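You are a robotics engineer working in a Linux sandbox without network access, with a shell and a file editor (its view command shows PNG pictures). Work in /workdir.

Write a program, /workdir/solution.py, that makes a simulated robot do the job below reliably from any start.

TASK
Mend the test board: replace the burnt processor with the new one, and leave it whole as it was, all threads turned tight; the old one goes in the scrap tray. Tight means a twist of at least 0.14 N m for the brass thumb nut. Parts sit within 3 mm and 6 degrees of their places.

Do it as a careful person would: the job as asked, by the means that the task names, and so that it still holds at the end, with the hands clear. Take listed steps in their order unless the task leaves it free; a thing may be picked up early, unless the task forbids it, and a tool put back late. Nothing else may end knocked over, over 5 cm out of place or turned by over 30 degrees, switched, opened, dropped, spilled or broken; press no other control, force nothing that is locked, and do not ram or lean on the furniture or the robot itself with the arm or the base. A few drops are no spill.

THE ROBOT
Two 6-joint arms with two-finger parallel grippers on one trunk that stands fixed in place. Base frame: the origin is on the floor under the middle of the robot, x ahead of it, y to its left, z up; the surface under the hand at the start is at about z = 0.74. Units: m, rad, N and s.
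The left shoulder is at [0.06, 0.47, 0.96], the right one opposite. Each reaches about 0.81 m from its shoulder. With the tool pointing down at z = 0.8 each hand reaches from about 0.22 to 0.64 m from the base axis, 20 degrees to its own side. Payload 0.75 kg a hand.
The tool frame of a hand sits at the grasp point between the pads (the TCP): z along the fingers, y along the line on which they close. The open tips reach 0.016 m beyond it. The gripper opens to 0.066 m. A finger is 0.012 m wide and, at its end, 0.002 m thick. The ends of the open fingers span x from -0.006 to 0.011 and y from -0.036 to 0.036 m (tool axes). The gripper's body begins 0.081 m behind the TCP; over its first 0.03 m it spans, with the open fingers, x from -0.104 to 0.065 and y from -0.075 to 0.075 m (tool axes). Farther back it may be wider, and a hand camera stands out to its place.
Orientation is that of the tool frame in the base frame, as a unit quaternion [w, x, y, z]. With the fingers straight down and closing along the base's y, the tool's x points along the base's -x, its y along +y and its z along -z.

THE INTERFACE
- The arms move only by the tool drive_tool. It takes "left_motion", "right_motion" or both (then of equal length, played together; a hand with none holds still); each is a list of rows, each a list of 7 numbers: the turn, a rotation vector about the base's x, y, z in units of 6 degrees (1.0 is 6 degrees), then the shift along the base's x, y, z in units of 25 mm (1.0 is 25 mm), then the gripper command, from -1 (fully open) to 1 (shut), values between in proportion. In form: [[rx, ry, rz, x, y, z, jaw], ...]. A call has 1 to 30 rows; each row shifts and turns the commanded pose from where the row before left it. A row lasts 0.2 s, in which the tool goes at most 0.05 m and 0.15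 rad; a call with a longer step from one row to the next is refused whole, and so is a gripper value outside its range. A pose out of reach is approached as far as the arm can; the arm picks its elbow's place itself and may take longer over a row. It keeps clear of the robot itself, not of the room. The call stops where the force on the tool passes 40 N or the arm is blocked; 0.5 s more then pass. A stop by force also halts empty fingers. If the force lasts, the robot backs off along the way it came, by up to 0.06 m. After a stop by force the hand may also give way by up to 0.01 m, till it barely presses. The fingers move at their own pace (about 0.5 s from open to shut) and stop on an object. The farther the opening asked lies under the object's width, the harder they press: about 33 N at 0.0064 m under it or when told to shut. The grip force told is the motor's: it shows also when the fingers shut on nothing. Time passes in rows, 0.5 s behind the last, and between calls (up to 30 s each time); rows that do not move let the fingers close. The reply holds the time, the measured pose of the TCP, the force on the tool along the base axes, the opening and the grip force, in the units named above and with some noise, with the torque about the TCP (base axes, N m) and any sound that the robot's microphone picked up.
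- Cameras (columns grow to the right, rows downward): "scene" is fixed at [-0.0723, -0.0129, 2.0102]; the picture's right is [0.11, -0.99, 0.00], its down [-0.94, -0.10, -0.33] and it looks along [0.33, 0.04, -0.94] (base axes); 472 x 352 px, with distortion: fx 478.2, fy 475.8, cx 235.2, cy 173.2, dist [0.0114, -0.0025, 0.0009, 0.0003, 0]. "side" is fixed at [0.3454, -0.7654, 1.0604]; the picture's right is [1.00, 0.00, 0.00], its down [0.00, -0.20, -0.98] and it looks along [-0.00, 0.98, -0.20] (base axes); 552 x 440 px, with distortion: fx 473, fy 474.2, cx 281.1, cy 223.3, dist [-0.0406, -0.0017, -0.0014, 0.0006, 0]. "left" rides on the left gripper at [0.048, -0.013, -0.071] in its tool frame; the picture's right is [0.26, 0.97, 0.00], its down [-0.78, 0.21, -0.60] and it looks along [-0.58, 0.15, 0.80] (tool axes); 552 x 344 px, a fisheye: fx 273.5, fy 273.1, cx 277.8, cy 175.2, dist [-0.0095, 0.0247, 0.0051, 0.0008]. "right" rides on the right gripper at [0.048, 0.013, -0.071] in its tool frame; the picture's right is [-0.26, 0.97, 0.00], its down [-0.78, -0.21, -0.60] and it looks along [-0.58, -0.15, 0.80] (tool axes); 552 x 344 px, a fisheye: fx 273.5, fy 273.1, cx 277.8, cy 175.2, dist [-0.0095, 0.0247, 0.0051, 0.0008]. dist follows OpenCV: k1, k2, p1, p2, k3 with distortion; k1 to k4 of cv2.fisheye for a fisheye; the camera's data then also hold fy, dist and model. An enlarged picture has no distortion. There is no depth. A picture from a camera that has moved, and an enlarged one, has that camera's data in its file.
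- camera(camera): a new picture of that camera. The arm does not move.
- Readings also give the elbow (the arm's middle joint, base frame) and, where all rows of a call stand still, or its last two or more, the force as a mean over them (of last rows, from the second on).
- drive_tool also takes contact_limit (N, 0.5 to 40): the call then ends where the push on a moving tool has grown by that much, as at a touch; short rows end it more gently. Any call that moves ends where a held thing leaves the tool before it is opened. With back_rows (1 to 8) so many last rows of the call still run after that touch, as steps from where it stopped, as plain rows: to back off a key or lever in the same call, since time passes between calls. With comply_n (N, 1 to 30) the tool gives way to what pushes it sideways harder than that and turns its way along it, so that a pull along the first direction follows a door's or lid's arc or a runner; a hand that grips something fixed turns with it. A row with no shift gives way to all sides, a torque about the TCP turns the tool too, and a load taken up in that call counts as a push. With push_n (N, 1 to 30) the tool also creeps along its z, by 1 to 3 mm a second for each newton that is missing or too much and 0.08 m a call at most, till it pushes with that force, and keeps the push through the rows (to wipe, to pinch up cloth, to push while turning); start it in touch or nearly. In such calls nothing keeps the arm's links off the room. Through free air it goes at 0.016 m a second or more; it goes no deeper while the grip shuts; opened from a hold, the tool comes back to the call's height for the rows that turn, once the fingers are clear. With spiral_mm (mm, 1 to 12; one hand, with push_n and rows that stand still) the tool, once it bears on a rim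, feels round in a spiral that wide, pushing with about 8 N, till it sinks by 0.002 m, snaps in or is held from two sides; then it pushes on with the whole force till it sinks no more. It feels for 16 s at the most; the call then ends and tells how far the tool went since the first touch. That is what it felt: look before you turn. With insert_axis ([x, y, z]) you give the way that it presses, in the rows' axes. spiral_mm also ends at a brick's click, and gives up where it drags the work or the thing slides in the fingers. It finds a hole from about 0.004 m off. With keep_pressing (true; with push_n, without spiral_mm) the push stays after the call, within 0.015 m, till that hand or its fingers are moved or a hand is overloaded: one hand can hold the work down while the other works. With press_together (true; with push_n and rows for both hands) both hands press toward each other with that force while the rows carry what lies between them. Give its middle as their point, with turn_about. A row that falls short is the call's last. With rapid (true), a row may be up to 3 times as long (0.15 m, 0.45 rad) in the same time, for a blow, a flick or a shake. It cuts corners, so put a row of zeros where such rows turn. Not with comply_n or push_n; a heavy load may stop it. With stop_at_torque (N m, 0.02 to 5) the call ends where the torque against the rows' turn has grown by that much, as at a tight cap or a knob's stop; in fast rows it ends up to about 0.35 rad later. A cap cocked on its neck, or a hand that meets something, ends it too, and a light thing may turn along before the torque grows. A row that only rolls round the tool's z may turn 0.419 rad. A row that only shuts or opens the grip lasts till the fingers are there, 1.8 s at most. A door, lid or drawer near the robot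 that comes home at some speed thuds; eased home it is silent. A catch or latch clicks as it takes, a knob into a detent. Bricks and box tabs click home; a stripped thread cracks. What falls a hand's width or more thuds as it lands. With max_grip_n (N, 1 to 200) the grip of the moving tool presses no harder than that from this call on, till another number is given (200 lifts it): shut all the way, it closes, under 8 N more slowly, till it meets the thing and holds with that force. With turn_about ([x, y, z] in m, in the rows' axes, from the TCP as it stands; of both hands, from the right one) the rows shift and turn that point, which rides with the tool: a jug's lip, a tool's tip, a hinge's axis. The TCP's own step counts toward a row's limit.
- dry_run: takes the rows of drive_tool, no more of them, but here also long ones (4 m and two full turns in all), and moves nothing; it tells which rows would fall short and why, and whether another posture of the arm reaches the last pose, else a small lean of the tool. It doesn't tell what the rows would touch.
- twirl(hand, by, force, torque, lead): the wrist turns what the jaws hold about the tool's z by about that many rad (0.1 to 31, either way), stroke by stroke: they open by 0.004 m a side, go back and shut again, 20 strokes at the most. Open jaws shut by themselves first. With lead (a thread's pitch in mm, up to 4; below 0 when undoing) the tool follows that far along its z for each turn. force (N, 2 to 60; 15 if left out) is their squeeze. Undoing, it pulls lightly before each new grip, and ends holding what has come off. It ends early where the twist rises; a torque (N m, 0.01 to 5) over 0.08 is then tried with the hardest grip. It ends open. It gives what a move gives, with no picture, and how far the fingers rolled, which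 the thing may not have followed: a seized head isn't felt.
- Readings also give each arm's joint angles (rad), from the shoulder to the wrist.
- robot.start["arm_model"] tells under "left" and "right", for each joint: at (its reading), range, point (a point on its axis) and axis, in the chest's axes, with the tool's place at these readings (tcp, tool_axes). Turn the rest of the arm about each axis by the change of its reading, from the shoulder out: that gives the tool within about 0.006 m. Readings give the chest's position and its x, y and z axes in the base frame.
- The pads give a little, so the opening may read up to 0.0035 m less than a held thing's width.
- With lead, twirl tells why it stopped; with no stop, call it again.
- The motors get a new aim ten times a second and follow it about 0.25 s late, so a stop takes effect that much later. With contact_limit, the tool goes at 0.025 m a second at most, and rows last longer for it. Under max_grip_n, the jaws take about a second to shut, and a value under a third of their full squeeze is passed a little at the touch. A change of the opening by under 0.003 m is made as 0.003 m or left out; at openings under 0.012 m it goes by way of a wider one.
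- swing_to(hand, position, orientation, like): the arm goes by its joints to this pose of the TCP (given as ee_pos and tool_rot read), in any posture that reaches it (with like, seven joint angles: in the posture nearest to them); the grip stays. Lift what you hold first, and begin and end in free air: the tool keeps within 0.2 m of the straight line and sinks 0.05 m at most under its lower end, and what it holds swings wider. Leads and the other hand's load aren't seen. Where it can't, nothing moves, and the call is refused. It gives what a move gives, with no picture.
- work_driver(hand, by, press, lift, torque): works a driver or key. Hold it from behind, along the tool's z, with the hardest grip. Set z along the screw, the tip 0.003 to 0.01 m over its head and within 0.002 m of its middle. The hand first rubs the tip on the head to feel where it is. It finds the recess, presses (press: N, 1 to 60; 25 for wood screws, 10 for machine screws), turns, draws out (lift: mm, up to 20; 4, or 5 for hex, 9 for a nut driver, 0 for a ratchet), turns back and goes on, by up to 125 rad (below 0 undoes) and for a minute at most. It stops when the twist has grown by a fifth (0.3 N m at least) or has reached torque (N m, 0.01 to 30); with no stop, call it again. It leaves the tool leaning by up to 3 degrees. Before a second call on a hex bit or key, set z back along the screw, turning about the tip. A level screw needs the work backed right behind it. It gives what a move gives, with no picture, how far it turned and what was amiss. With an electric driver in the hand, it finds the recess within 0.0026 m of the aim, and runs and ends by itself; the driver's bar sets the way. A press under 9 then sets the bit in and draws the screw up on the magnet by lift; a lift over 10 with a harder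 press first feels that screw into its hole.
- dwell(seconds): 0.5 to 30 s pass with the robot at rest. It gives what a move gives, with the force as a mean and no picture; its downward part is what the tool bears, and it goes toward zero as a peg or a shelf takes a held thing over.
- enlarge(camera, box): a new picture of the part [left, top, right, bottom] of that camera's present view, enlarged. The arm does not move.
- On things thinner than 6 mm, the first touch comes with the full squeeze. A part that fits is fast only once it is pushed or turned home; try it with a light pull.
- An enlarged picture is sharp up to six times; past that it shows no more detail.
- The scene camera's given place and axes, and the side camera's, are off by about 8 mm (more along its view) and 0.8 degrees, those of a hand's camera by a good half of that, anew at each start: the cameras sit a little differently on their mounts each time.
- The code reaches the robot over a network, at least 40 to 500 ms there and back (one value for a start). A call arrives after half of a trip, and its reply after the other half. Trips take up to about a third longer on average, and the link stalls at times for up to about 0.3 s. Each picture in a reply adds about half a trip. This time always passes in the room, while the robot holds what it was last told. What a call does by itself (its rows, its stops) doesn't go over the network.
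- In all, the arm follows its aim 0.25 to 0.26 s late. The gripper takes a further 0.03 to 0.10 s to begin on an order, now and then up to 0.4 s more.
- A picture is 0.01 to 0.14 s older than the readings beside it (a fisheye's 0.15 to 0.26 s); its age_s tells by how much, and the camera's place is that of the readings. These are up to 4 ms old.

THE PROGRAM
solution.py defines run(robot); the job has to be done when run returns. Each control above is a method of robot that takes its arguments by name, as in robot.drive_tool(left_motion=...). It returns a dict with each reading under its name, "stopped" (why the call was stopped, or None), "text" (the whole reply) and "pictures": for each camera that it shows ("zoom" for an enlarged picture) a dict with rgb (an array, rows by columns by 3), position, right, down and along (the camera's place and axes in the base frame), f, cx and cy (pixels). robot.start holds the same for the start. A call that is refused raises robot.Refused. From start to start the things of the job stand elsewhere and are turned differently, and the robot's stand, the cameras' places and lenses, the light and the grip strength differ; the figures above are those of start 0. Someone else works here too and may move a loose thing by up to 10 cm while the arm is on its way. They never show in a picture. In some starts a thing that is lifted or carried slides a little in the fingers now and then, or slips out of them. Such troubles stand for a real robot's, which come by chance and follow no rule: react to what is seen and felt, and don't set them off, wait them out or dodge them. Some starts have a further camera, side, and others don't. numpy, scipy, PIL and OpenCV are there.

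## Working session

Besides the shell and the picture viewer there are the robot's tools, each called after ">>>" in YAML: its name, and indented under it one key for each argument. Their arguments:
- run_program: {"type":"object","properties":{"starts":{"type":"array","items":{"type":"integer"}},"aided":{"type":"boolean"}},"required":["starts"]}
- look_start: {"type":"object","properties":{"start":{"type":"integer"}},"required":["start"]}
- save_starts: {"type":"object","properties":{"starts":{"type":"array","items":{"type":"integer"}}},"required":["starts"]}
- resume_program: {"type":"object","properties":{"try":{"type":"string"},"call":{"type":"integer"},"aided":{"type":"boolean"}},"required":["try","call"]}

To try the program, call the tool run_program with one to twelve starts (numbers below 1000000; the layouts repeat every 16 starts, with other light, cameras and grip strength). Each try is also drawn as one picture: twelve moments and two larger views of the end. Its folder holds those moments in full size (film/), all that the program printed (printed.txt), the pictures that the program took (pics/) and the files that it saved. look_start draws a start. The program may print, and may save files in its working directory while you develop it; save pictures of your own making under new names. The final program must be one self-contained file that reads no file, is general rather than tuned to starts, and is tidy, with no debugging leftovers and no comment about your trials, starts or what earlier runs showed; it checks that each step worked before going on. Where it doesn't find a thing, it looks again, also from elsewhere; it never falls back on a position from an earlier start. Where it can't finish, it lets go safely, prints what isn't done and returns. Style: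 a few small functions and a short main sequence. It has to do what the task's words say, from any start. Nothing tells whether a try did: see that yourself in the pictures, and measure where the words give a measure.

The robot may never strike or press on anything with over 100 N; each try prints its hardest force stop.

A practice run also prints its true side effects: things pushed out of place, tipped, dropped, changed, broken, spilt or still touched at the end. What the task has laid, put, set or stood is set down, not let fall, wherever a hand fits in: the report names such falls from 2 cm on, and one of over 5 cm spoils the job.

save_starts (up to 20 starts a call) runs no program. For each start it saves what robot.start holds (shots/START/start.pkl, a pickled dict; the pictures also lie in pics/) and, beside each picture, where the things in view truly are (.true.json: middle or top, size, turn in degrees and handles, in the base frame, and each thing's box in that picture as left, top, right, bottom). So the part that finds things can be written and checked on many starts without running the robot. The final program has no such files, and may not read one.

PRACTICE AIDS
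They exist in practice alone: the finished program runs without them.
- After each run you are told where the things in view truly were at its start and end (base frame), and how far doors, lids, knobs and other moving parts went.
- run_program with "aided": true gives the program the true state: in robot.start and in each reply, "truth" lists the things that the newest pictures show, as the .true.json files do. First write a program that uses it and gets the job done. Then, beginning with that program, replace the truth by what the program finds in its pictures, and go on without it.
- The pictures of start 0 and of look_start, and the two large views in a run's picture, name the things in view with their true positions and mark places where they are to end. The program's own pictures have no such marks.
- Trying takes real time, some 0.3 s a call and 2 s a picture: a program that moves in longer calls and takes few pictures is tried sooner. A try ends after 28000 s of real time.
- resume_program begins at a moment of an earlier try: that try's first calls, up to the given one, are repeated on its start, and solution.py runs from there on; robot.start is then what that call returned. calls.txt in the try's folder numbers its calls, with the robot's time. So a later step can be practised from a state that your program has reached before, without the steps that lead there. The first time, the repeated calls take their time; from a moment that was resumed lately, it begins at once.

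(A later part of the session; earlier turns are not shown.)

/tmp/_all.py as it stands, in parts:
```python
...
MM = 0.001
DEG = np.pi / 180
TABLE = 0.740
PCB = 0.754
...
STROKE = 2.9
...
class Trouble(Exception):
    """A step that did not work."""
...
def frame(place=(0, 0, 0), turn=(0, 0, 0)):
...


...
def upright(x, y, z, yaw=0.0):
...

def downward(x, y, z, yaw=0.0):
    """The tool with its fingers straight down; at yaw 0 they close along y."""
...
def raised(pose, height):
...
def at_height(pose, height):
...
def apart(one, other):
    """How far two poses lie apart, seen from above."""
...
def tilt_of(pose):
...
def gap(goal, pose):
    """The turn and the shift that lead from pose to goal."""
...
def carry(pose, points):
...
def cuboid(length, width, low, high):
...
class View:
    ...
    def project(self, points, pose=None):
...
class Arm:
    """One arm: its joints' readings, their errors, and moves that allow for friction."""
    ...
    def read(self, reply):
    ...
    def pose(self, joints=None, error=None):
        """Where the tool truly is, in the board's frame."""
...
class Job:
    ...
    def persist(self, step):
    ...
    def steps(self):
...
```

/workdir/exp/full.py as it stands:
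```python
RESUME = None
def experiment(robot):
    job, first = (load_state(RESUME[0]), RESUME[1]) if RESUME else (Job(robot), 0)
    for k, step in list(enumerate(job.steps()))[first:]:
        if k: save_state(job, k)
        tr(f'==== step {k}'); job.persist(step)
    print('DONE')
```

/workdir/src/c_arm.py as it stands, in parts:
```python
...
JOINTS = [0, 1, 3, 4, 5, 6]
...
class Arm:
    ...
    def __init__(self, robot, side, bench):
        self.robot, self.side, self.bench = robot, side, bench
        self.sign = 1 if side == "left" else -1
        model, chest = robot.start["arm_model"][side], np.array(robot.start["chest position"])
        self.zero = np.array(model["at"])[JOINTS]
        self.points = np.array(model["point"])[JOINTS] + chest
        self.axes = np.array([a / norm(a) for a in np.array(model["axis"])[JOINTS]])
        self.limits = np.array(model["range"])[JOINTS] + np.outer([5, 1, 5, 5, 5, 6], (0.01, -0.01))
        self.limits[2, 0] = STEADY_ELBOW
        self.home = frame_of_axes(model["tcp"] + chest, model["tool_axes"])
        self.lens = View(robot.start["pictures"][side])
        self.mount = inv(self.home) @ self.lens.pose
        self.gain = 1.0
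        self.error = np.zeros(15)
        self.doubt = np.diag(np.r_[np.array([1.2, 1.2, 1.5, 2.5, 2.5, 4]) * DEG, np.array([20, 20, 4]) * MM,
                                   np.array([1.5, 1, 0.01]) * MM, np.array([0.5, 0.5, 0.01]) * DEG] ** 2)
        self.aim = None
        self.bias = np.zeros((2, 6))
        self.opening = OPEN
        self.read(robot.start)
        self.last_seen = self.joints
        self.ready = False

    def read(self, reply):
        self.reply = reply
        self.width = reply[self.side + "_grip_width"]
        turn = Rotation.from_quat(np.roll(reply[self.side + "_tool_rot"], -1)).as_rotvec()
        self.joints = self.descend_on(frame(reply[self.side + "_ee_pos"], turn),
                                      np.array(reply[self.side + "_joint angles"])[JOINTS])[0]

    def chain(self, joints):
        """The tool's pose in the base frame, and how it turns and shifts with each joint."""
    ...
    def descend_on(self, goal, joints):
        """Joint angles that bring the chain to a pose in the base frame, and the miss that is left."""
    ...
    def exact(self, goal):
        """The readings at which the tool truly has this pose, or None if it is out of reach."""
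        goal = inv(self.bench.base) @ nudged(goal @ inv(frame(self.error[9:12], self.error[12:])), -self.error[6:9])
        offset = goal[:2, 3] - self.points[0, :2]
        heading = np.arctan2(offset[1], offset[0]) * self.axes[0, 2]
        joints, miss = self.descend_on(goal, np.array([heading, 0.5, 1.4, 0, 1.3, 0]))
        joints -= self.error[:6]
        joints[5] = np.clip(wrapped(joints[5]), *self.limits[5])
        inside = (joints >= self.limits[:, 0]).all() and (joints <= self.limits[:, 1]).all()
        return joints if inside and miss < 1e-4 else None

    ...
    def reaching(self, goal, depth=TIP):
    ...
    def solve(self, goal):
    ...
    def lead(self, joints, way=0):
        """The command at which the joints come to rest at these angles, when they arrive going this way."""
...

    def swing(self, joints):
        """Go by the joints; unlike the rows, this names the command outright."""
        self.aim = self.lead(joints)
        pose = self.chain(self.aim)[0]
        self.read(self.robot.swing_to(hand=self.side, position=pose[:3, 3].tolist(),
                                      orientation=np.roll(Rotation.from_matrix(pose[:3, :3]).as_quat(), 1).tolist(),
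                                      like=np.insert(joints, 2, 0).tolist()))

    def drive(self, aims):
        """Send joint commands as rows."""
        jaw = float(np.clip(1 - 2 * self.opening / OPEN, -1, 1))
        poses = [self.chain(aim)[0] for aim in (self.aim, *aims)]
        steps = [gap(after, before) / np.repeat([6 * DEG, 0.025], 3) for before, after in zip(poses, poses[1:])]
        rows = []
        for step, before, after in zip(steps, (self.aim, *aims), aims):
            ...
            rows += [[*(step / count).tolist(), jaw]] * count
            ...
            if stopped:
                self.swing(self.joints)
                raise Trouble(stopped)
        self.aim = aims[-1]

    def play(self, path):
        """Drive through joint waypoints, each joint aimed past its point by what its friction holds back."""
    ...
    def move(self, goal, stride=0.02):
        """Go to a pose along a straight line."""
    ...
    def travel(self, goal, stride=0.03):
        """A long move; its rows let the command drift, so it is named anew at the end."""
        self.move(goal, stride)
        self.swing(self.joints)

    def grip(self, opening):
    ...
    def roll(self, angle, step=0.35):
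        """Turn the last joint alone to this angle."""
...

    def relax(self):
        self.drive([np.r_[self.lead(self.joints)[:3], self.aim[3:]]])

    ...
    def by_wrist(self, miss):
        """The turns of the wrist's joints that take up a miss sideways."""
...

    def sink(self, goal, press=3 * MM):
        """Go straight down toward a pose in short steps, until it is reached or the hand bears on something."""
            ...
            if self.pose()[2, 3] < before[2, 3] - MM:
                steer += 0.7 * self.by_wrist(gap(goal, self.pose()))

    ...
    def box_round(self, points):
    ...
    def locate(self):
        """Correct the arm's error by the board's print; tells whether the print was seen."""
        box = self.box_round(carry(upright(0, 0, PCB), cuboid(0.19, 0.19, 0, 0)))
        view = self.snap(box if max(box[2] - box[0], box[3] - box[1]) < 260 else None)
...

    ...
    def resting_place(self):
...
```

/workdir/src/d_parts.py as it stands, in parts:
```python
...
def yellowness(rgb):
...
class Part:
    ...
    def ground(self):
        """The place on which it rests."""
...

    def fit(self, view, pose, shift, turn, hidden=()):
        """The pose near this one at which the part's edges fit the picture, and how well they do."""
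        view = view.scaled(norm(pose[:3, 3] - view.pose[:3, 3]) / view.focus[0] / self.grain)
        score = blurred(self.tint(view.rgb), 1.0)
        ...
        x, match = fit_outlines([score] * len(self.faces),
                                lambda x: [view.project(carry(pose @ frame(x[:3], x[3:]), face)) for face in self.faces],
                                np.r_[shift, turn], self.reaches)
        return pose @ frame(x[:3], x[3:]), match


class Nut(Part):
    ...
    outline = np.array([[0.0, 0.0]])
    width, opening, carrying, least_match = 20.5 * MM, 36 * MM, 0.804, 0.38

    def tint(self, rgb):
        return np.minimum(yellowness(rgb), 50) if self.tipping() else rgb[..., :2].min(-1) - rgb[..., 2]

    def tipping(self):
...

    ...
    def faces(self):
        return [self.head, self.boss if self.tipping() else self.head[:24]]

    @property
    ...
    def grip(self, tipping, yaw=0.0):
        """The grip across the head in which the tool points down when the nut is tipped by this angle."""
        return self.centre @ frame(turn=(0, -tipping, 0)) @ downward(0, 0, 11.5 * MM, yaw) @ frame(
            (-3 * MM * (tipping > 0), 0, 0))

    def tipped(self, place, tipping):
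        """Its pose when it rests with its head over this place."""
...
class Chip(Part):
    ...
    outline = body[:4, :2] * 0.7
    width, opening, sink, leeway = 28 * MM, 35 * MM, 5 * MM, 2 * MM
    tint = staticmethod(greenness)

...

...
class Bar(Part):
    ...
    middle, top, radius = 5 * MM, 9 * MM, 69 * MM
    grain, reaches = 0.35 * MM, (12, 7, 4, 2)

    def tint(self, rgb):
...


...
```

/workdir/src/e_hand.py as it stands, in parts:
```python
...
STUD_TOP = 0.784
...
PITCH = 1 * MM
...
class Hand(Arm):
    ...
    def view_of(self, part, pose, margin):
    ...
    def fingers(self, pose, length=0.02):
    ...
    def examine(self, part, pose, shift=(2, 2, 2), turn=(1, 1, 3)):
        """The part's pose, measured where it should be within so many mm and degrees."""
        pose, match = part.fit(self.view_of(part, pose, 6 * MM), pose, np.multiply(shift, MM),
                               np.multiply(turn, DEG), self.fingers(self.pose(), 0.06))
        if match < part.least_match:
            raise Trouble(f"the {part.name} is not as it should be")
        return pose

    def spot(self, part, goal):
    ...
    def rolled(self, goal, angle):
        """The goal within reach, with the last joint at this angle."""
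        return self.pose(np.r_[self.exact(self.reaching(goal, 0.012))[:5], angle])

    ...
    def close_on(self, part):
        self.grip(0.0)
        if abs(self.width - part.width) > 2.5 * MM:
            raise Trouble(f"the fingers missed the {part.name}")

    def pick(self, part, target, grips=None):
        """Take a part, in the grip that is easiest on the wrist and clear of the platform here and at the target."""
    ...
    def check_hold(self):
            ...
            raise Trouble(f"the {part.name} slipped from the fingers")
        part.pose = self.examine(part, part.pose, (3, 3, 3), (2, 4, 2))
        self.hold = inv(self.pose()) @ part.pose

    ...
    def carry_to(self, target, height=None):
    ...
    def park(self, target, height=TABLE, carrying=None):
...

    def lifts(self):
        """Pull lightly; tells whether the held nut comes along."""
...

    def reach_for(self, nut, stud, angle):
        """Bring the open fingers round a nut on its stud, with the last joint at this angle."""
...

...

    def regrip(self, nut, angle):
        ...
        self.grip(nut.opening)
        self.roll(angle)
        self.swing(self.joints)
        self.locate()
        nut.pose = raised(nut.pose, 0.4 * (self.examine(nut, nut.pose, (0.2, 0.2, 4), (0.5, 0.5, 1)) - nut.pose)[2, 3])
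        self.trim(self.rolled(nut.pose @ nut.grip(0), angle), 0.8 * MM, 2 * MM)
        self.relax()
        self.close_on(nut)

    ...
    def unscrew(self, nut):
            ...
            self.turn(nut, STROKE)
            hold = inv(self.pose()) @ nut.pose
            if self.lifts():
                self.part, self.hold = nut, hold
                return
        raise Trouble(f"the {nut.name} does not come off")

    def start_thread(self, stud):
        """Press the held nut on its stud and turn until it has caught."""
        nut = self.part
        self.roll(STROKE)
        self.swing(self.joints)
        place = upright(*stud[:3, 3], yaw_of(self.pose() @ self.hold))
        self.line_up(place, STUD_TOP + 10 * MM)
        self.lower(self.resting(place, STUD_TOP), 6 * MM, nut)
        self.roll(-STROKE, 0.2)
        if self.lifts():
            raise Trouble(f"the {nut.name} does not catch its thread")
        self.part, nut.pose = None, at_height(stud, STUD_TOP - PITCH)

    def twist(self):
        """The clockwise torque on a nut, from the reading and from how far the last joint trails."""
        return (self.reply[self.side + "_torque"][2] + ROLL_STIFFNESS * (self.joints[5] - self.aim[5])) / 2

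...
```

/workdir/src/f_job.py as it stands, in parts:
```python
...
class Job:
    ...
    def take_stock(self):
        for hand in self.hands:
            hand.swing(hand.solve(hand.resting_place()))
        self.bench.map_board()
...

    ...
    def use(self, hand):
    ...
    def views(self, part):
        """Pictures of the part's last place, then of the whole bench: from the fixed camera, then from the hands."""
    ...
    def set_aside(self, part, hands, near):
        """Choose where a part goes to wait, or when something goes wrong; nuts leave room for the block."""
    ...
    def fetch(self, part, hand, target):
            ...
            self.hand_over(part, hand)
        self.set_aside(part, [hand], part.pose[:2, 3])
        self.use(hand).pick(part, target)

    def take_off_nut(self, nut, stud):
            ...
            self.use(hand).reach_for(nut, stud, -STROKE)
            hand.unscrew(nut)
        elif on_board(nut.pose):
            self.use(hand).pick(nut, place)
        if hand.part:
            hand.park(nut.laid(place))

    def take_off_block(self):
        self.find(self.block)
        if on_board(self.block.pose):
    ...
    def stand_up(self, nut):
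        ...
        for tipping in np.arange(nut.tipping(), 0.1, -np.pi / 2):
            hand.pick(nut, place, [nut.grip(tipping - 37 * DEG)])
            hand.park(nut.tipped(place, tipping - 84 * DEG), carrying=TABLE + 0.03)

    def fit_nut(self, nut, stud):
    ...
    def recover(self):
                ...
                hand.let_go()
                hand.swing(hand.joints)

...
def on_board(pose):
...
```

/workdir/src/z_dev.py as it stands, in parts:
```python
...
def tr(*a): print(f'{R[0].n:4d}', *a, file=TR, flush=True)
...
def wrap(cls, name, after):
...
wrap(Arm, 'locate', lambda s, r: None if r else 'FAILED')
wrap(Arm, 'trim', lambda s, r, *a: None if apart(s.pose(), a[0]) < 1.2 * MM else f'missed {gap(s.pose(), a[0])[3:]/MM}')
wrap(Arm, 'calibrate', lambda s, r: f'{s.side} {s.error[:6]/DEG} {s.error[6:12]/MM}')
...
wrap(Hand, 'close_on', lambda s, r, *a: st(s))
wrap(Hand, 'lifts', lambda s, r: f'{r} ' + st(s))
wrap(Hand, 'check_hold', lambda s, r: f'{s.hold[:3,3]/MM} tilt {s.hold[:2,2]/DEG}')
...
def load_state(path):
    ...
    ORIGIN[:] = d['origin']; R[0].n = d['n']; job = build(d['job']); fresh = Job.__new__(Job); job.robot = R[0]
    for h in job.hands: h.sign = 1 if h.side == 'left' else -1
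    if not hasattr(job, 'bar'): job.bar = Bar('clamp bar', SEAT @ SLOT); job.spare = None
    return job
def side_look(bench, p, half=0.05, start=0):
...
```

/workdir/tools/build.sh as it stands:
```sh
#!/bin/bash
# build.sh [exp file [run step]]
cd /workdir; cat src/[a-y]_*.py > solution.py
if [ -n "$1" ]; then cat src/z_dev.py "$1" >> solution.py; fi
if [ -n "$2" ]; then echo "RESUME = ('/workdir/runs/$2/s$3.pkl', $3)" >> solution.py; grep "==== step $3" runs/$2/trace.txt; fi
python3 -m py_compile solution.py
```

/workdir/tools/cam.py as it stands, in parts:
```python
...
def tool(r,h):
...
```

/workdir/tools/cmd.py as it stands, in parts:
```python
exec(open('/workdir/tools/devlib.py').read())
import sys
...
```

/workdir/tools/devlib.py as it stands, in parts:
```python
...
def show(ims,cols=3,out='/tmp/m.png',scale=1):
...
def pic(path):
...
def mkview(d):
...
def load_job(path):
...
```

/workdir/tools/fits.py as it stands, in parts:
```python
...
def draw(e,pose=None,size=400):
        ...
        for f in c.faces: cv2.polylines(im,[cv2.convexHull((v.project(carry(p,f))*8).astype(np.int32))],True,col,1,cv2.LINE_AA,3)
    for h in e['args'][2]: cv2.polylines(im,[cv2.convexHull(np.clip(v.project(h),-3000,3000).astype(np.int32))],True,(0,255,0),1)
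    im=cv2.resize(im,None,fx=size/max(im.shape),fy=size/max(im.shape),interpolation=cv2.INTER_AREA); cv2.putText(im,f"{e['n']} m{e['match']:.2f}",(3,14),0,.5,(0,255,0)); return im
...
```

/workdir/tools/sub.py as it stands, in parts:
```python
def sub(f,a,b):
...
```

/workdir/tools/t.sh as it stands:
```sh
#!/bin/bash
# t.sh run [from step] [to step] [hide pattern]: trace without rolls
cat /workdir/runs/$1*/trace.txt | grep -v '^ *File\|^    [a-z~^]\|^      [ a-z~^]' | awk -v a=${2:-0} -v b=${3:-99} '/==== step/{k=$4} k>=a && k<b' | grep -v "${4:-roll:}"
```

```bash
cd /workdir; ls runs/044_start10; cat >> tools/devlib.py <<'E'
class Done(BaseException): pass
class Replay:
    """Returns a run's logged replies in order."""
    class Refused(Exception): pass
    def __init__(s, run, n, until=1e9):
        s.log = pickle.load(open(f'/workdir/runs/{run}/log.pkl', 'rb')); s.until = until
        files = [f for f in sorted(glob.glob(f'/workdir/runs/{run}/pics/*.png'), key=lambda f: int(f.split('/')[-1].split('_')[0])) if '/000_' not in f]
        shots = [e[0] for e in s.log if e[1] in ('camera', 'enlarge')]
        s.files = dict(zip(shots, files[-len(shots):])); s.by = {e[0]: e for e in s.log}; s.n = n
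    def __getattr__(s, name):
        def call(**kw):
            s.n += 1
            if s.n > s.until or s.n not in s.by: raise Done()
            n, was, _, r = s.by[s.n]; assert was == name, (n, was, name)
            if n in s.files: r = dict(r, pictures={'zoom' if name == 'enlarge' else kw['camera']: pic(s.files[n])})
            return r
        return call
def replay(run, step, until):
    class U(pickle.Unpickler):
        def persistent_load(s, i): return None
    n = U(open(f'/workdir/runs/{run}/s{step}.pkl', 'rb')).load()['n']
    job = load_job(f'/workdir/runs/{run}/s{step}.pkl'); rob = Replay(run, n, until)
    for o in (job, job.bench, *job.hands): o.robot = rob
    return job, rob
def play_from(job, step):
    try:
        for st in job.steps()[step:]: job.persist(st)
    except Done: pass
E
cat > /tmp/a.py <<'E'
exec(open('/workdir/tools/devlib.py').read())
import copy as cp
job,rob=replay('044_start10',7,814)
_loc=Arm.locate; _mp=match_print; ims=[]
def match_print(view,known,reach):
    p=_mp(view,known,reach); print('  reach',reach,None if p is None else (len(p[0]),p[0].min(0)[:2]/MM,p[0].max(0)[:2]/MM))
    if rob.n>805 and p is not None:
        im=view.rgb.astype(np.uint8).copy()
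        for q,t in zip(p[1],view.project(p[0])): cv2.circle(im,tuple(int(v) for v in q),2,(0,255,0),-1); cv2.line(im,tuple(int(v) for v in q),tuple(int(v) for v in t),(255,255,0))
        ims.append(im)
    return p
def loc(s):
    a=s.pose(); e=s.error.copy(); r=_loc(s); print(rob.n,r,'shift',gap(s.pose(),a)[3:]/MM,'turn',gap(s.pose(),a)[:3]/DEG,'de',(s.error-e)[:6]/DEG); return r
Arm.locate=loc
play_from(job,7); show(ims,3,scale=.8)
E
python3 /tmp/a.py
```

```text
calls.txt
film
film.png
log.pkl
pics
printed.txt
s1.pkl
s10.pkl
s11.pkl
s2.pkl
s3.pkl
s4.pkl
s5.pkl
s6.pkl
s7.pkl
s8.pkl
s9.pkl
solution.py
trace.txt
views.pkl
  reach 30 (92, array([-79.88, -75.92]), array([-15.88,  78.08]))
  reach 8 (89, array([-81.58, -81.94]), array([-17.58,  78.58]))
  reach 3 (89, array([-81.63, -75.49]), array([-11.17,  78.6 ]))
785 True shift [ 2.15 -0.77  1.76] turn [ 0.28  0.33 -0.  ] de [-0.12  0.43 -0.98  0.06  0.95 -0.16]
  reach 30 (14, array([-81.62, -77.18]), array([-17.11,  -6.06]))
  reach 8 (18, array([-81.6 , -75.23]), array([-17.45,   8.04]))
  reach 3 (19, array([-81.6 , -75.23]), array([-17.48,   8.03]))
791 True shift [-0.33 -0.41  0.46] turn [-0.03 -0.08 -0.09] de [ 0.09 -0.07  0.05 -0.04 -0.06  0.02]
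  reach 30 (110, array([-55.27, -81.77]), array([72.95, 78.9 ]))
  reach 8 (110, array([-56.08, -81.95]), array([71.93, 78.48]))
  reach 3 (110, array([-56.08, -81.95]), array([71.96, 78.48]))
808 True shift [ 0.65  0.21 -0.03] turn [-0.01 -0.14  0.1 ] de [-0.03  0.01 -0.01 -0.09 -0.11  0.1 ]
  reach 30 (62, array([-54.33, -79.39]), array([71.83, 79.46]))
  reach 8 (58, array([-49.8 ,  33.51]), array([72.25, 79.05]))
  reach 3 (58, array([-49.67,  33.42]), array([72.21, 78.83]))
813 True shift [-1.55 -0.81  3.78] turn [ 0.04 -0.15 -0.49] de [ 0.26 -0.34 -0.08 -0.13  0.31 -0.18]
```

View /tmp/m.png

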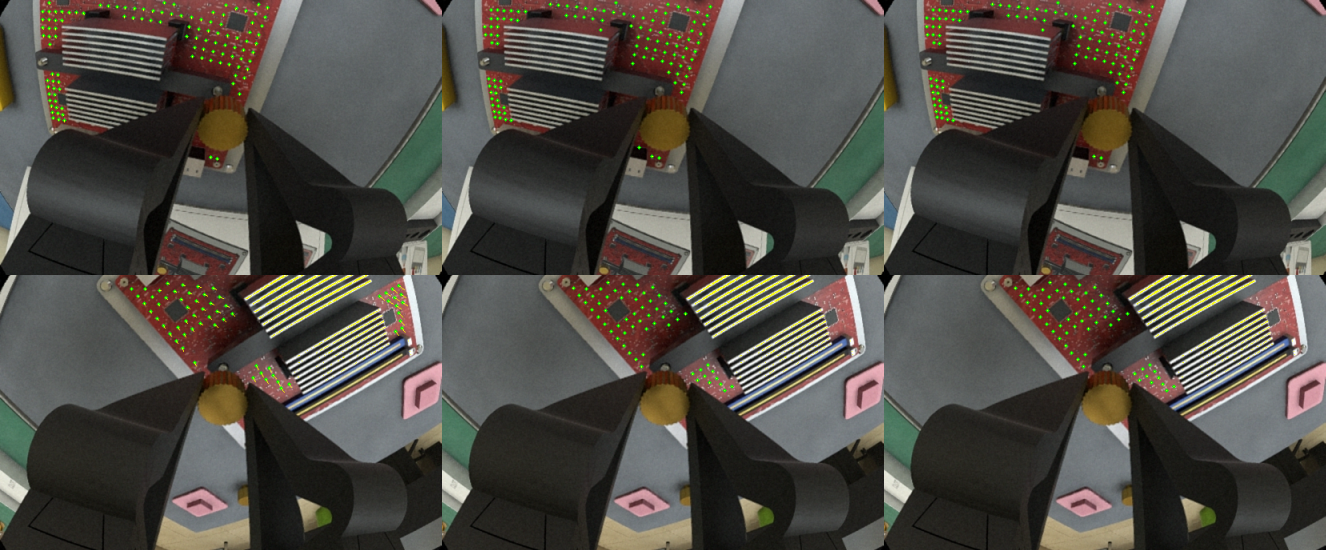

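```bash
cd /workdir; python3 tools/fits.py 044_start4 779 784 808 814 836 841 1004 1045; cp /tmp/m.png /tmp/m1.png; tools/t.sh 044_start2 8 9 | grep "fit:\|find\|turning" | cut -c1-170 | sed -n 4,22p
```

```text
 743 fit: right nut [-131.9   96.9    0.5] y-0.0 t0.0 d[0. 0. 0.] m0.00 T:(0,60,38 y153 t0) (-152,9,-4 y92 t90)
 752 find: right nut [-151.4   20.6   10.8] y-90.0 t90.0 T:(0,60,38 y153 t0) (-152,9,-4 y92 t90)
 753 turning_place: [-148.   60.    0.] y75.0 t0.0
 758 fit: right nut [-152.5   20.2   14.6] y-88.4 t88.1 d[-0.5  0.3  3.9] m0.69 T:(0,60,38 y153 t0) (-152,9,-4 y92 t90)
 763 fit: right nut [-152.4   20.    13.1] y-88.5 t87.9 d[ 0.1 -0.3 -1.5] m0.72 T:(0,60,38 y153 t0) (-152,9,-4 y92 t90)
 781 fit: right nut [-152.4   19.2   73.3] y-88.1 t88.4 d[-0.1 -0.  -1.6] m0.55 T:(0,60,38 y153 t0) (-151,8,57 y92 t90)
 786 fit: right nut [-150.3   42.6   77. ] y75.1 t90.3 d[ 0.1  0.  -0.1] m0.52 T:(0,60,38 y153 t0) (-147,53,60 y252 t92)
 788 fit: right nut [-150.3   44.6   19.9] y74.7 t90.1 d[-0.1 -0.1  0.2] m0.55 T:(0,60,38 y153 t0) (-147,55,3 y252 t91)
 803 fit: right nut [-153.9   46.3   16. ] y74.6 t90.7 d[0.4 2.  3.6] m0.71 T:(0,60,38 y153 t0) (-151,56,-4 y255 t90)
 808 fit: right nut [-153.8   46.    15. ] y74.8 t91.6 d[ 0.1 -0.3 -1.1] m0.60 T:(0,60,38 y153 t0) (-151,56,-4 y255 t90)
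 832 fit: right nut [-154.6   45.    37.1] y75.1 t95.4 d[-1.1 -1.4 -4.6] m0.53 T:(0,60,38 y153 t0) (-151,56,24 y255 t90)
 836 fit: right nut [-151.6   59.    30.2] y75.4 t0.8 d[ 0.3 -0.5  1.1] m0.82 T:(0,60,38 y153 t0) (-150,58,30 y-78 t1)
 838 fit: right nut [-149.6   59.1    8. ] y75.6 t6.0 d[ 0.1  0.1 -0.1] m0.84 T:(0,60,38 y153 t0) (-148,60,6 y-78 t7)
 864 find: right nut [-147.7   56.2    0. ] y74.8 t0.0 T:(0,60,38 y153 t0) (-147,56,0 y-79 t0)
 872 fit: right nut [-148.    56.5    0.2] y74.9 t0.5 d[-2.1 -0.   0.2] m0.97 T:(0,60,38 y153 t0) (-147,56,0 y-79 t0)
 877 fit: right nut [-148.    56.7    0.6] y74.7 t0.2 d[0.  0.2 0.4] m0.98 T:(0,60,38 y153 t0) (-147,56,0 y-79 t0)
 893 fit: right nut [-148.4   56.3   63.5] y74.9 t0.7 d[ 0.4  0.2 -0.4] m0.97 T:(0,60,38 y153 t0) (-148,56,63 y-79 t0)
 897 fit: right nut [ -2.3 -59.2  63.2] y-0.3 t0.5 d[ 0.  -0.1 -0.1] m0.93 T:(0,60,38 y153 t0) (-2,-59,62 y206 t1)
 902 fit: right nut [ -1.7 -59.3  53.5] y-140.8 t1.0 d[ 0.1  0.3 -0. ] m0.93 T:(0,60,38 y153 t0) (-1,-59,53 y62 t0)
```

View /tmp/m.png

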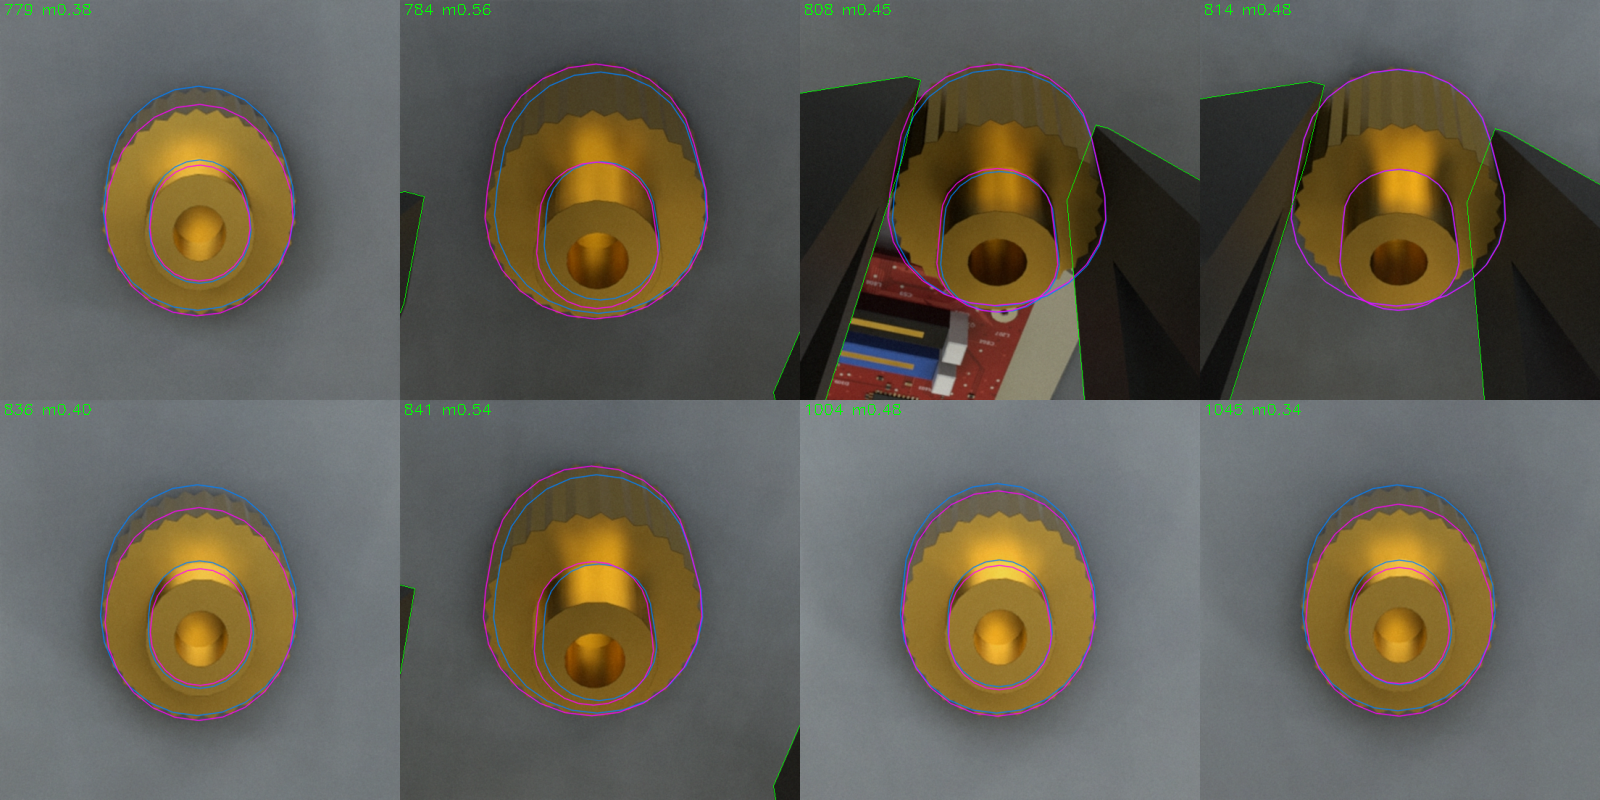

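```bash
cd /workdir; cat > /tmp/e.py <<'E'
exec(open('/workdir/tools/sub.py').read())
# mirrored right arm
sub('c_arm.py','''        self.zero = np.array(model["at"])[JOINTS]
''','''        self.mirror = np.array([self.sign, 1, 1, self.sign, 1, self.sign])
        self.zero = np.array(model["at"])[JOINTS] * self.mirror
''')
sub('c_arm.py','''np.array([a / norm(a) for a in np.array(model["axis"])[JOINTS]])''','''np.array([a / norm(a) for a in np.array(model["axis"])[JOINTS]]) * self.mirror[:, None]''')
sub('c_arm.py','''np.array(reply[self.side + "_joint angles"])[JOINTS])[0]''','''np.array(reply[self.side + "_joint angles"])[JOINTS] * self.mirror)[0]''')
sub('c_arm.py','''        heading = np.arctan2(offset[1], offset[0]) * self.axes[0, 2]
        joints, miss = self.descend_on(goal, np.array([heading, 0.5''','''        joints, miss = self.descend_on(goal, np.array([-np.arctan2(offset[1], offset[0]), 0.5''')
sub('c_arm.py','''    def swing(self, joints):
        """Go by the joints; unlike the rows, this names the command outright."""
        self.aim = self.lead(joints)
        pose = self.chain(self.aim)[0]
        self.read(self.robot.swing_to(hand=self.side, position=pose[:3, 3].tolist(),
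                                      orientation=np.roll(Rotation.from_matrix(pose[:3, :3]).as_quat(), 1).tolist(),
                                      like=np.insert(joints, 2, 0).tolist()))
''','''    def swing(self, aim):
        """Go by the joints; unlike the rows, this names the command outright."""
        pose = self.chain(aim)[0]
        self.read(self.robot.swing_to(hand=self.side, position=pose[:3, 3].tolist(),
                                      orientation=np.roll(Rotation.from_matrix(pose[:3, :3]).as_quat(), 1).tolist(),
                                      like=np.insert(aim * self.mirror, 2, 0).tolist()))
        self.aim = self.joints if self.reply["stopped"] else aim

    def settle(self):
        """Aim anew at where the arm is."""
        self.swing(self.lead(self.joints))
''')
sub('c_arm.py','''                self.swing(self.joints)
                raise''','''                self.aim = self.joints
                self.settle()
                raise''')
sub('c_arm.py','''        self.move(goal, stride)
        self.swing(self.joints)
''','''        self.move(goal, stride)
        self.settle()
''')
old=open('/workdir/src/c_arm.py').read()
a=old.index('    def relax(self):'); b=old.index('    def sink(self')
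open('/workdir/src/c_arm.py','w').write(old[:a]+'''    def relax(self, share=0.3):
        """Bring the command of the three big joints back within their friction, so that they neither press nor creep."""
        low, high = (self.lead(self.joints, way * np.array([1, share, 0.8, 0, 0, 0])) for way in (-1, 1))
        aim = np.r_[np.clip(self.aim, low, high)[:3], self.aim[3:]]
        if abs(aim - self.aim).max() > 0.003:
            self.drive([aim])

    def trim(self, goal, across=0.6 * MM, up=2 * MM):
        """Take up what friction has left of a move, by the elbow and the wrist alone unless that tilts the tool."""
        end = self.solve(goal)
        goal = self.pose(end)
        self.relax()
        for _ in range(12):
            miss = gap(goal, self.pose())
            step = self.steering(miss, abs(miss[5]) > up)
            if norm(gap(goal, self.pose(self.joints + step))[:3]) > 1.3 * DEG:
                change = end - self.joints
                self.play([end])
                self.bias += 0.4 * np.clip(end - self.joints, -0.008, 0.008) * [change < -0.002, change > 0.002]
                self.relax()
            elif norm(miss[3:5]) < across and abs(miss[5]) <= up:
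                return
            else:
                self.drive([self.aim + 0.8 * step])
            if abs(self.aim - self.joints)[3:5].max() > 0.045:
                raise Trouble(f"the {self.side} hand is held back")

    def steering(self, miss, with_height=False):
        """The turns of the wrist's joints that take up a miss sideways, and of the elbow for the height."""
        first, last = (2, 6) if with_height else (3, 5)
        jacobian = self.chain(self.joints)[1][2:last, first:]
        return np.r_[np.zeros(first), np.linalg.solve(jacobian, (miss * (0, 0, 0.5, 1, 1, 1))[2:last])]

'''+old[b:])
sub('c_arm.py','self.by_wrist(gap(goal, self.pose()))','self.steering(gap(goal, self.pose()))')
sub('c_arm.py','''        box = self.box_round(carry(upright(0, 0, PCB), cuboid(0.19''','''        self.read(self.robot.dwell(seconds=0.5))
        box = self.box_round(carry(upright(0, 0, PCB), cuboid(0.19''')
sub('e_hand.py','''        self.roll(angle)
        self.swing(self.joints)
''','''        self.roll(angle)
        self.swing(self.aim)
''')
sub('e_hand.py','''        self.roll(STROKE)
        self.swing(self.joints)
''','''        self.roll(STROKE)
        self.swing(self.aim)
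''')
sub('e_hand.py','''0.8 * MM, 2 * MM)
        self.relax()
''','''0.8 * MM, 2.5 * MM)
''')
sub('e_hand.py','''        self.grip(0.0)
''','''        self.relax(1.0)
        self.grip(0.0)
''')
sub('f_job.py','hand.swing(hand.solve(hand.resting_place()))','hand.swing(hand.lead(hand.solve(hand.resting_place())))')
sub('f_job.py','hand.swing(hand.joints)','hand.settle()')
# fits in the tool frame
sub('d_parts.py','''    def fit(self, view, pose, shift, turn, hidden=()):
        """The pose near this one at which the part's edges fit the picture, and how well they do."""
''','''    def fit(self, view, pose, spread, axes, hidden):
        """The pose at which the part's edges fit the picture, within a spread along some axes, and how well they do."""
        def moved(x):
            return axes @ frame(x[:3], x[3:]) @ inv(axes) @ pose

''')
sub('d_parts.py','''                                lambda x: [view.project(carry(pose @ frame(x[:3], x[3:]), face)) for face in self.faces],
                                np.r_[shift, turn], self.reaches)
        return pose @ frame(x[:3], x[3:]), match
''','''                                lambda x: [view.project(carry(moved(x), face)) for face in self.faces],
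                                np.multiply(spread, [MM] * 3 + [DEG] * 3), self.reaches)
        return moved(x), match
''')
sub('e_hand.py','''        pose, match = part.fit(self.view_of(part, pose, 6 * MM), pose, np.multiply(shift, MM),
                               np.multiply(turn, DEG), self.fingers(self.pose(), 0.06))
        if match < part.least_match:
            raise Trouble(f"the {part.name} is not as it should be")
        return pose
''','''        return self.best_fit(part, [pose], (*shift, *turn), pose)

    def best_fit(self, part, guesses, spread, axes):
        view, best = self.view_of(part, guesses[0], 6 * MM), (None, 0)
        for guess in guesses:
            if best[1] < 0.8:
                fit = part.fit(view, guess, spread, axes, self.fingers(self.pose(), 0.06))
                best = fit if fit[1] > best[1] + 0.03 else best
        if best[1] < part.least_match:
            raise Trouble(f"the {part.name} is not as it should be")
        return best[0]
''')
sub('e_hand.py','''        part.pose = self.examine(part, part.pose, (3, 3, 3), (2, 4, 2))
''','''        slides = [raised(part.pose, -slide * MM) for slide in (0, 3, 6, 9, 12)]
        part.pose = self.best_fit(part, slides, (3, 1, 3, 1, 4, 1), self.pose() @ frame((0, 0, 0.012)))
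''')
# nut
sub('d_parts.py','''        return np.minimum(yellowness(rgb), 50) if self.tipping() else rgb[..., :2].min(-1) - rgb[..., 2]
''','''        return np.minimum(yellowness(rgb), 50) if self.lies() else rgb[..., :2].min(-1) - rgb[..., 2]

    def lies(self):
        return self.tipping() == np.pi / 2
''')
sub('d_parts.py','''        return [self.head, self.boss if self.tipping() else self.head[:24]]
''','''        return [self.head, self.boss if self.lies() else self.head[24:] if self.tipping() else self.head[:24]]
''')
sub('d_parts.py','20.5 * MM, 36 * MM, 0.804, 0.38','20.5 * MM, 34 * MM, 0.804, 0.38')
sub('d_parts.py','''        return self.centre @ frame(turn=(0, -tipping, 0)) @ downward(0, 0, 11.5 * MM, yaw) @ frame(
            (-3 * MM * (tipping > 0), 0, 0))
''','''        offset = (-3 * MM, 0, -11.5 * MM) if tipping else (0, 0, -9 * MM)
        return self.centre @ frame(turn=(0, -tipping, 0)) @ downward(0, 0, 0, yaw) @ frame(offset)
''')
sub('e_hand.py','self.reaching(goal, 0.012)','self.reaching(goal, 9 * MM)')
sub('d_parts.py','28 * MM, 35 * MM, 5 * MM, 2 * MM','28 * MM, 32.5 * MM, 5 * MM, 2 * MM')
sub('d_parts.py','''    grain, reaches = 0.35 * MM, (12, 7, 4, 2)
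''','''    grain, reaches, least_match = 0.35 * MM, (12, 7, 4, 2), 0.25
''')
sub('f_job.py','''            hand.pick(nut, place, [nut.grip(tipping - 37 * DEG)])
            hand.park(nut.tipped(place, tipping - 84 * DEG), carrying=TABLE + 0.03)
''','''            turned = nut.tipped(place, tipping - 84 * DEG)
            hand.pick(nut, turned, [nut.grip(tipping - 37 * DEG)])
            hand.park(turned, carrying=TABLE + 0.03)
''')
sub('f_job.py','''        self.set_aside(part, [hand], part.pose[:2, 3])
        self.use(hand).pick(part, target)
''','''        self.spare = self.set_aside(part, [hand], part.pose[:2, 3]) if on_board(part.pose) else part.ground()
        self.use(hand).pick(part, target)
''')
sub('f_job.py','''            hand.unscrew(nut)
        else:
            self.fetch(nut, hand, stud)
            if nut.tipping():
                raise Trouble(f"the {nut.name} has fallen over")
        hand.carry_to(stud)
        hand.start_thread(stud)
''','''            hand.close_on(nut)
            hand.comes_off(nut)
        else:
            self.fetch(nut, hand, stud)
            if nut.tipping():
                raise Trouble(f"the {nut.name} has fallen over")
        if hand.part:
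            hand.carry_to(stud)
            hand.start_thread(stud)
''')
old=open('/workdir/src/e_hand.py').read()
a=old.index('    def lifts(self):'); b=old.index('    def reach_for(')
open('/workdir/src/e_hand.py','w').write(old[:a]+'''    def comes_off(self, nut):
        """Pull lightly; tells whether the gripped nut comes along."""
        before, aim = self.pose(), self.aim
        self.move(raised(before, 4.5 * MM))
        if self.pose()[2, 3] > before[2, 3] + 2.2 * MM:
            self.part, self.hold = nut, inv(before) @ nut.pose
        else:
            self.drive([aim])
        return self.part is not None

'''+old[b:])
sub('e_hand.py','''            hold = inv(self.pose()) @ nut.pose
            if self.lifts():
                self.part, self.hold = nut, hold
                return
''','''            if self.comes_off(nut):
                return
''')
sub('e_hand.py','''        self.roll(-STROKE, 0.2)
        if self.lifts():
            raise Trouble(f"the {nut.name} does not catch its thread")
        self.part, nut.pose = None, at_height(stud, STUD_TOP - PITCH)
''','''        self.part, nut.pose = None, at_height(stud, STUD_TOP - PITCH)
        self.roll(-STROKE, 0.2)
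        if self.comes_off(nut):
            raise Trouble(f"the {nut.name} does not catch its thread")
''')
sub('/workdir/src/z_dev.py',"wrap(Hand, 'lifts', lambda s, r: f'{r} ' + st(s))","wrap(Hand, 'comes_off', lambda s, r, n: f'{r} ' + st(s))")
sub('/workdir/src/z_dev.py',"    for h in job.hands: h.sign = 1 if h.side == 'left' else -1\n","""    for h in job.hands:
        if not hasattr(h, 'mirror'): h.mirror = m = np.array([h.sign, 1, 1, h.sign, 1, h.sign]); h.zero = h.zero * m; h.axes = h.axes * m[:, None]; h.joints = h.joints * m; h.aim = h.aim * m; h.last_seen = h.last_seen * m; h.error[:6] *= m
""")
sub('/workdir/src/z_dev.py',"wrap(Arm, 'trim', lambda s, r, *a: None if apart(s.pose(), a[0]) < 1.2 * MM else f'missed {gap(s.pose(), a[0])[3:]/MM}')","""_trim = Arm.trim
def trim(s, goal, *a):
    n = R[0].n; g = s.pose(s.solve(goal)); _trim(s, goal, *a)
    if R[0].n - n > 6: tr(f'trim: {R[0].n - n} calls, miss {gap(s.pose(), g)[3:]/MM}')
Arm.trim = trim""")
sub('/workdir/tools/fits.py',"e['args'][2]","e['args'][-1]")
E
python3 /tmp/e.py; cat > /tmp/a.py <<'E'
exec(open('/workdir/tools/devlib.py').read())
for run,ns in (('044_start4',(779,784,808,812,814,836,841,1004,1009,1045)),('044_start13',(361,365,367))):
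  V=pickle.load(open(f'/workdir/runs/{run}/views.pkl','rb'))
  for e in V:
    if e['n'] in ns:
        v=mkview(e['view']); p=(Nut if 'nut' in e['name'] else Block)('x',e['guess'])
        if e['n']==365:
          for s in (0,3,6,9):
            pose,m=p.fit(v,raised(e['guess'],-s*MM),(1,3,3,4,1,1),e['guess'],e['args'][2]); print(s,(pose[:3,3]-(0,0,TABLE))/MM,tilt_of(pose)/DEG,m)
        pose,m=p.fit(v,e['guess'],np.r_[e['args'][0]/MM,e['args'][1]/DEG],e['guess'],e['args'][2])
        print(e['n'],(pose[:3,3]-(0,0,TABLE))/MM,'%.1f m%.2f'%(tilt_of(pose)/DEG,m),'old',(e['pose'][:3,3]-(0,0,TABLE))/MM)
E
python3 /tmp/a.py
```

```text
779 [-144.48   61.25   20.23] 177.6 m0.84 old [-144.37   61.48   18.32]
784 [-145.05   60.76   21.98] 177.7 m0.92 old [-146.13   60.45   23.34]
808 [-145.48   58.09   87.53] 178.8 m0.70 old [-146.93   57.36   89.24]
812 [-84.78 146.08  88.29] 177.3 m0.70 old [-85.86 144.6   90.17]
814 [-83.88 145.67  30.83] 176.6 m0.70 old [-84.84 144.14  32.7 ]
836 [-80.69 142.2   22.82] 179.5 m0.98 old [-80.71 142.25  19.68]
841 [-80.88 141.24  22.74] 177.3 m0.90 old [-81.6  140.35  23.89]
1004 [-82.41 184.93  23.09] 179.6 m0.97 old [-82.57 184.69  23.77]
1009 [-82.19 184.7   22.65] 179.6 m0.99 old [-82.15 184.66  23.14]
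1045 [-82.   184.07  22.87] 179.7 m0.97 old [-81.45 184.65  18.  ]
361 [ 0.6  -0.88 49.63] 0.5 m0.81 old [ 0.6  -0.88 49.64]
0 [ 16.51 193.27  50.57] 6.735332801697043 0.4617205998421468
3 [ 12.5  194.89  45.38] 0.5756085756498152 0.7691424196018377
6 [ 12.48 194.49  45.1 ] 0.13378146045396452 0.7995409334353482
9 [ 12.3  194.52  45.07] 0.453991234774485 0.8318685517768437
365 [ 17.92 195.2   50.69] 9.6 m0.57 old [ 17.92 195.21  50.7 ]
367 [ 17.2  194.19   9.28] 0.6 m0.52 old [ 17.2  194.19   9.28]
```

```bash
cd /workdir; tools/build.sh exp/full.py
```

```text
(no output)
```

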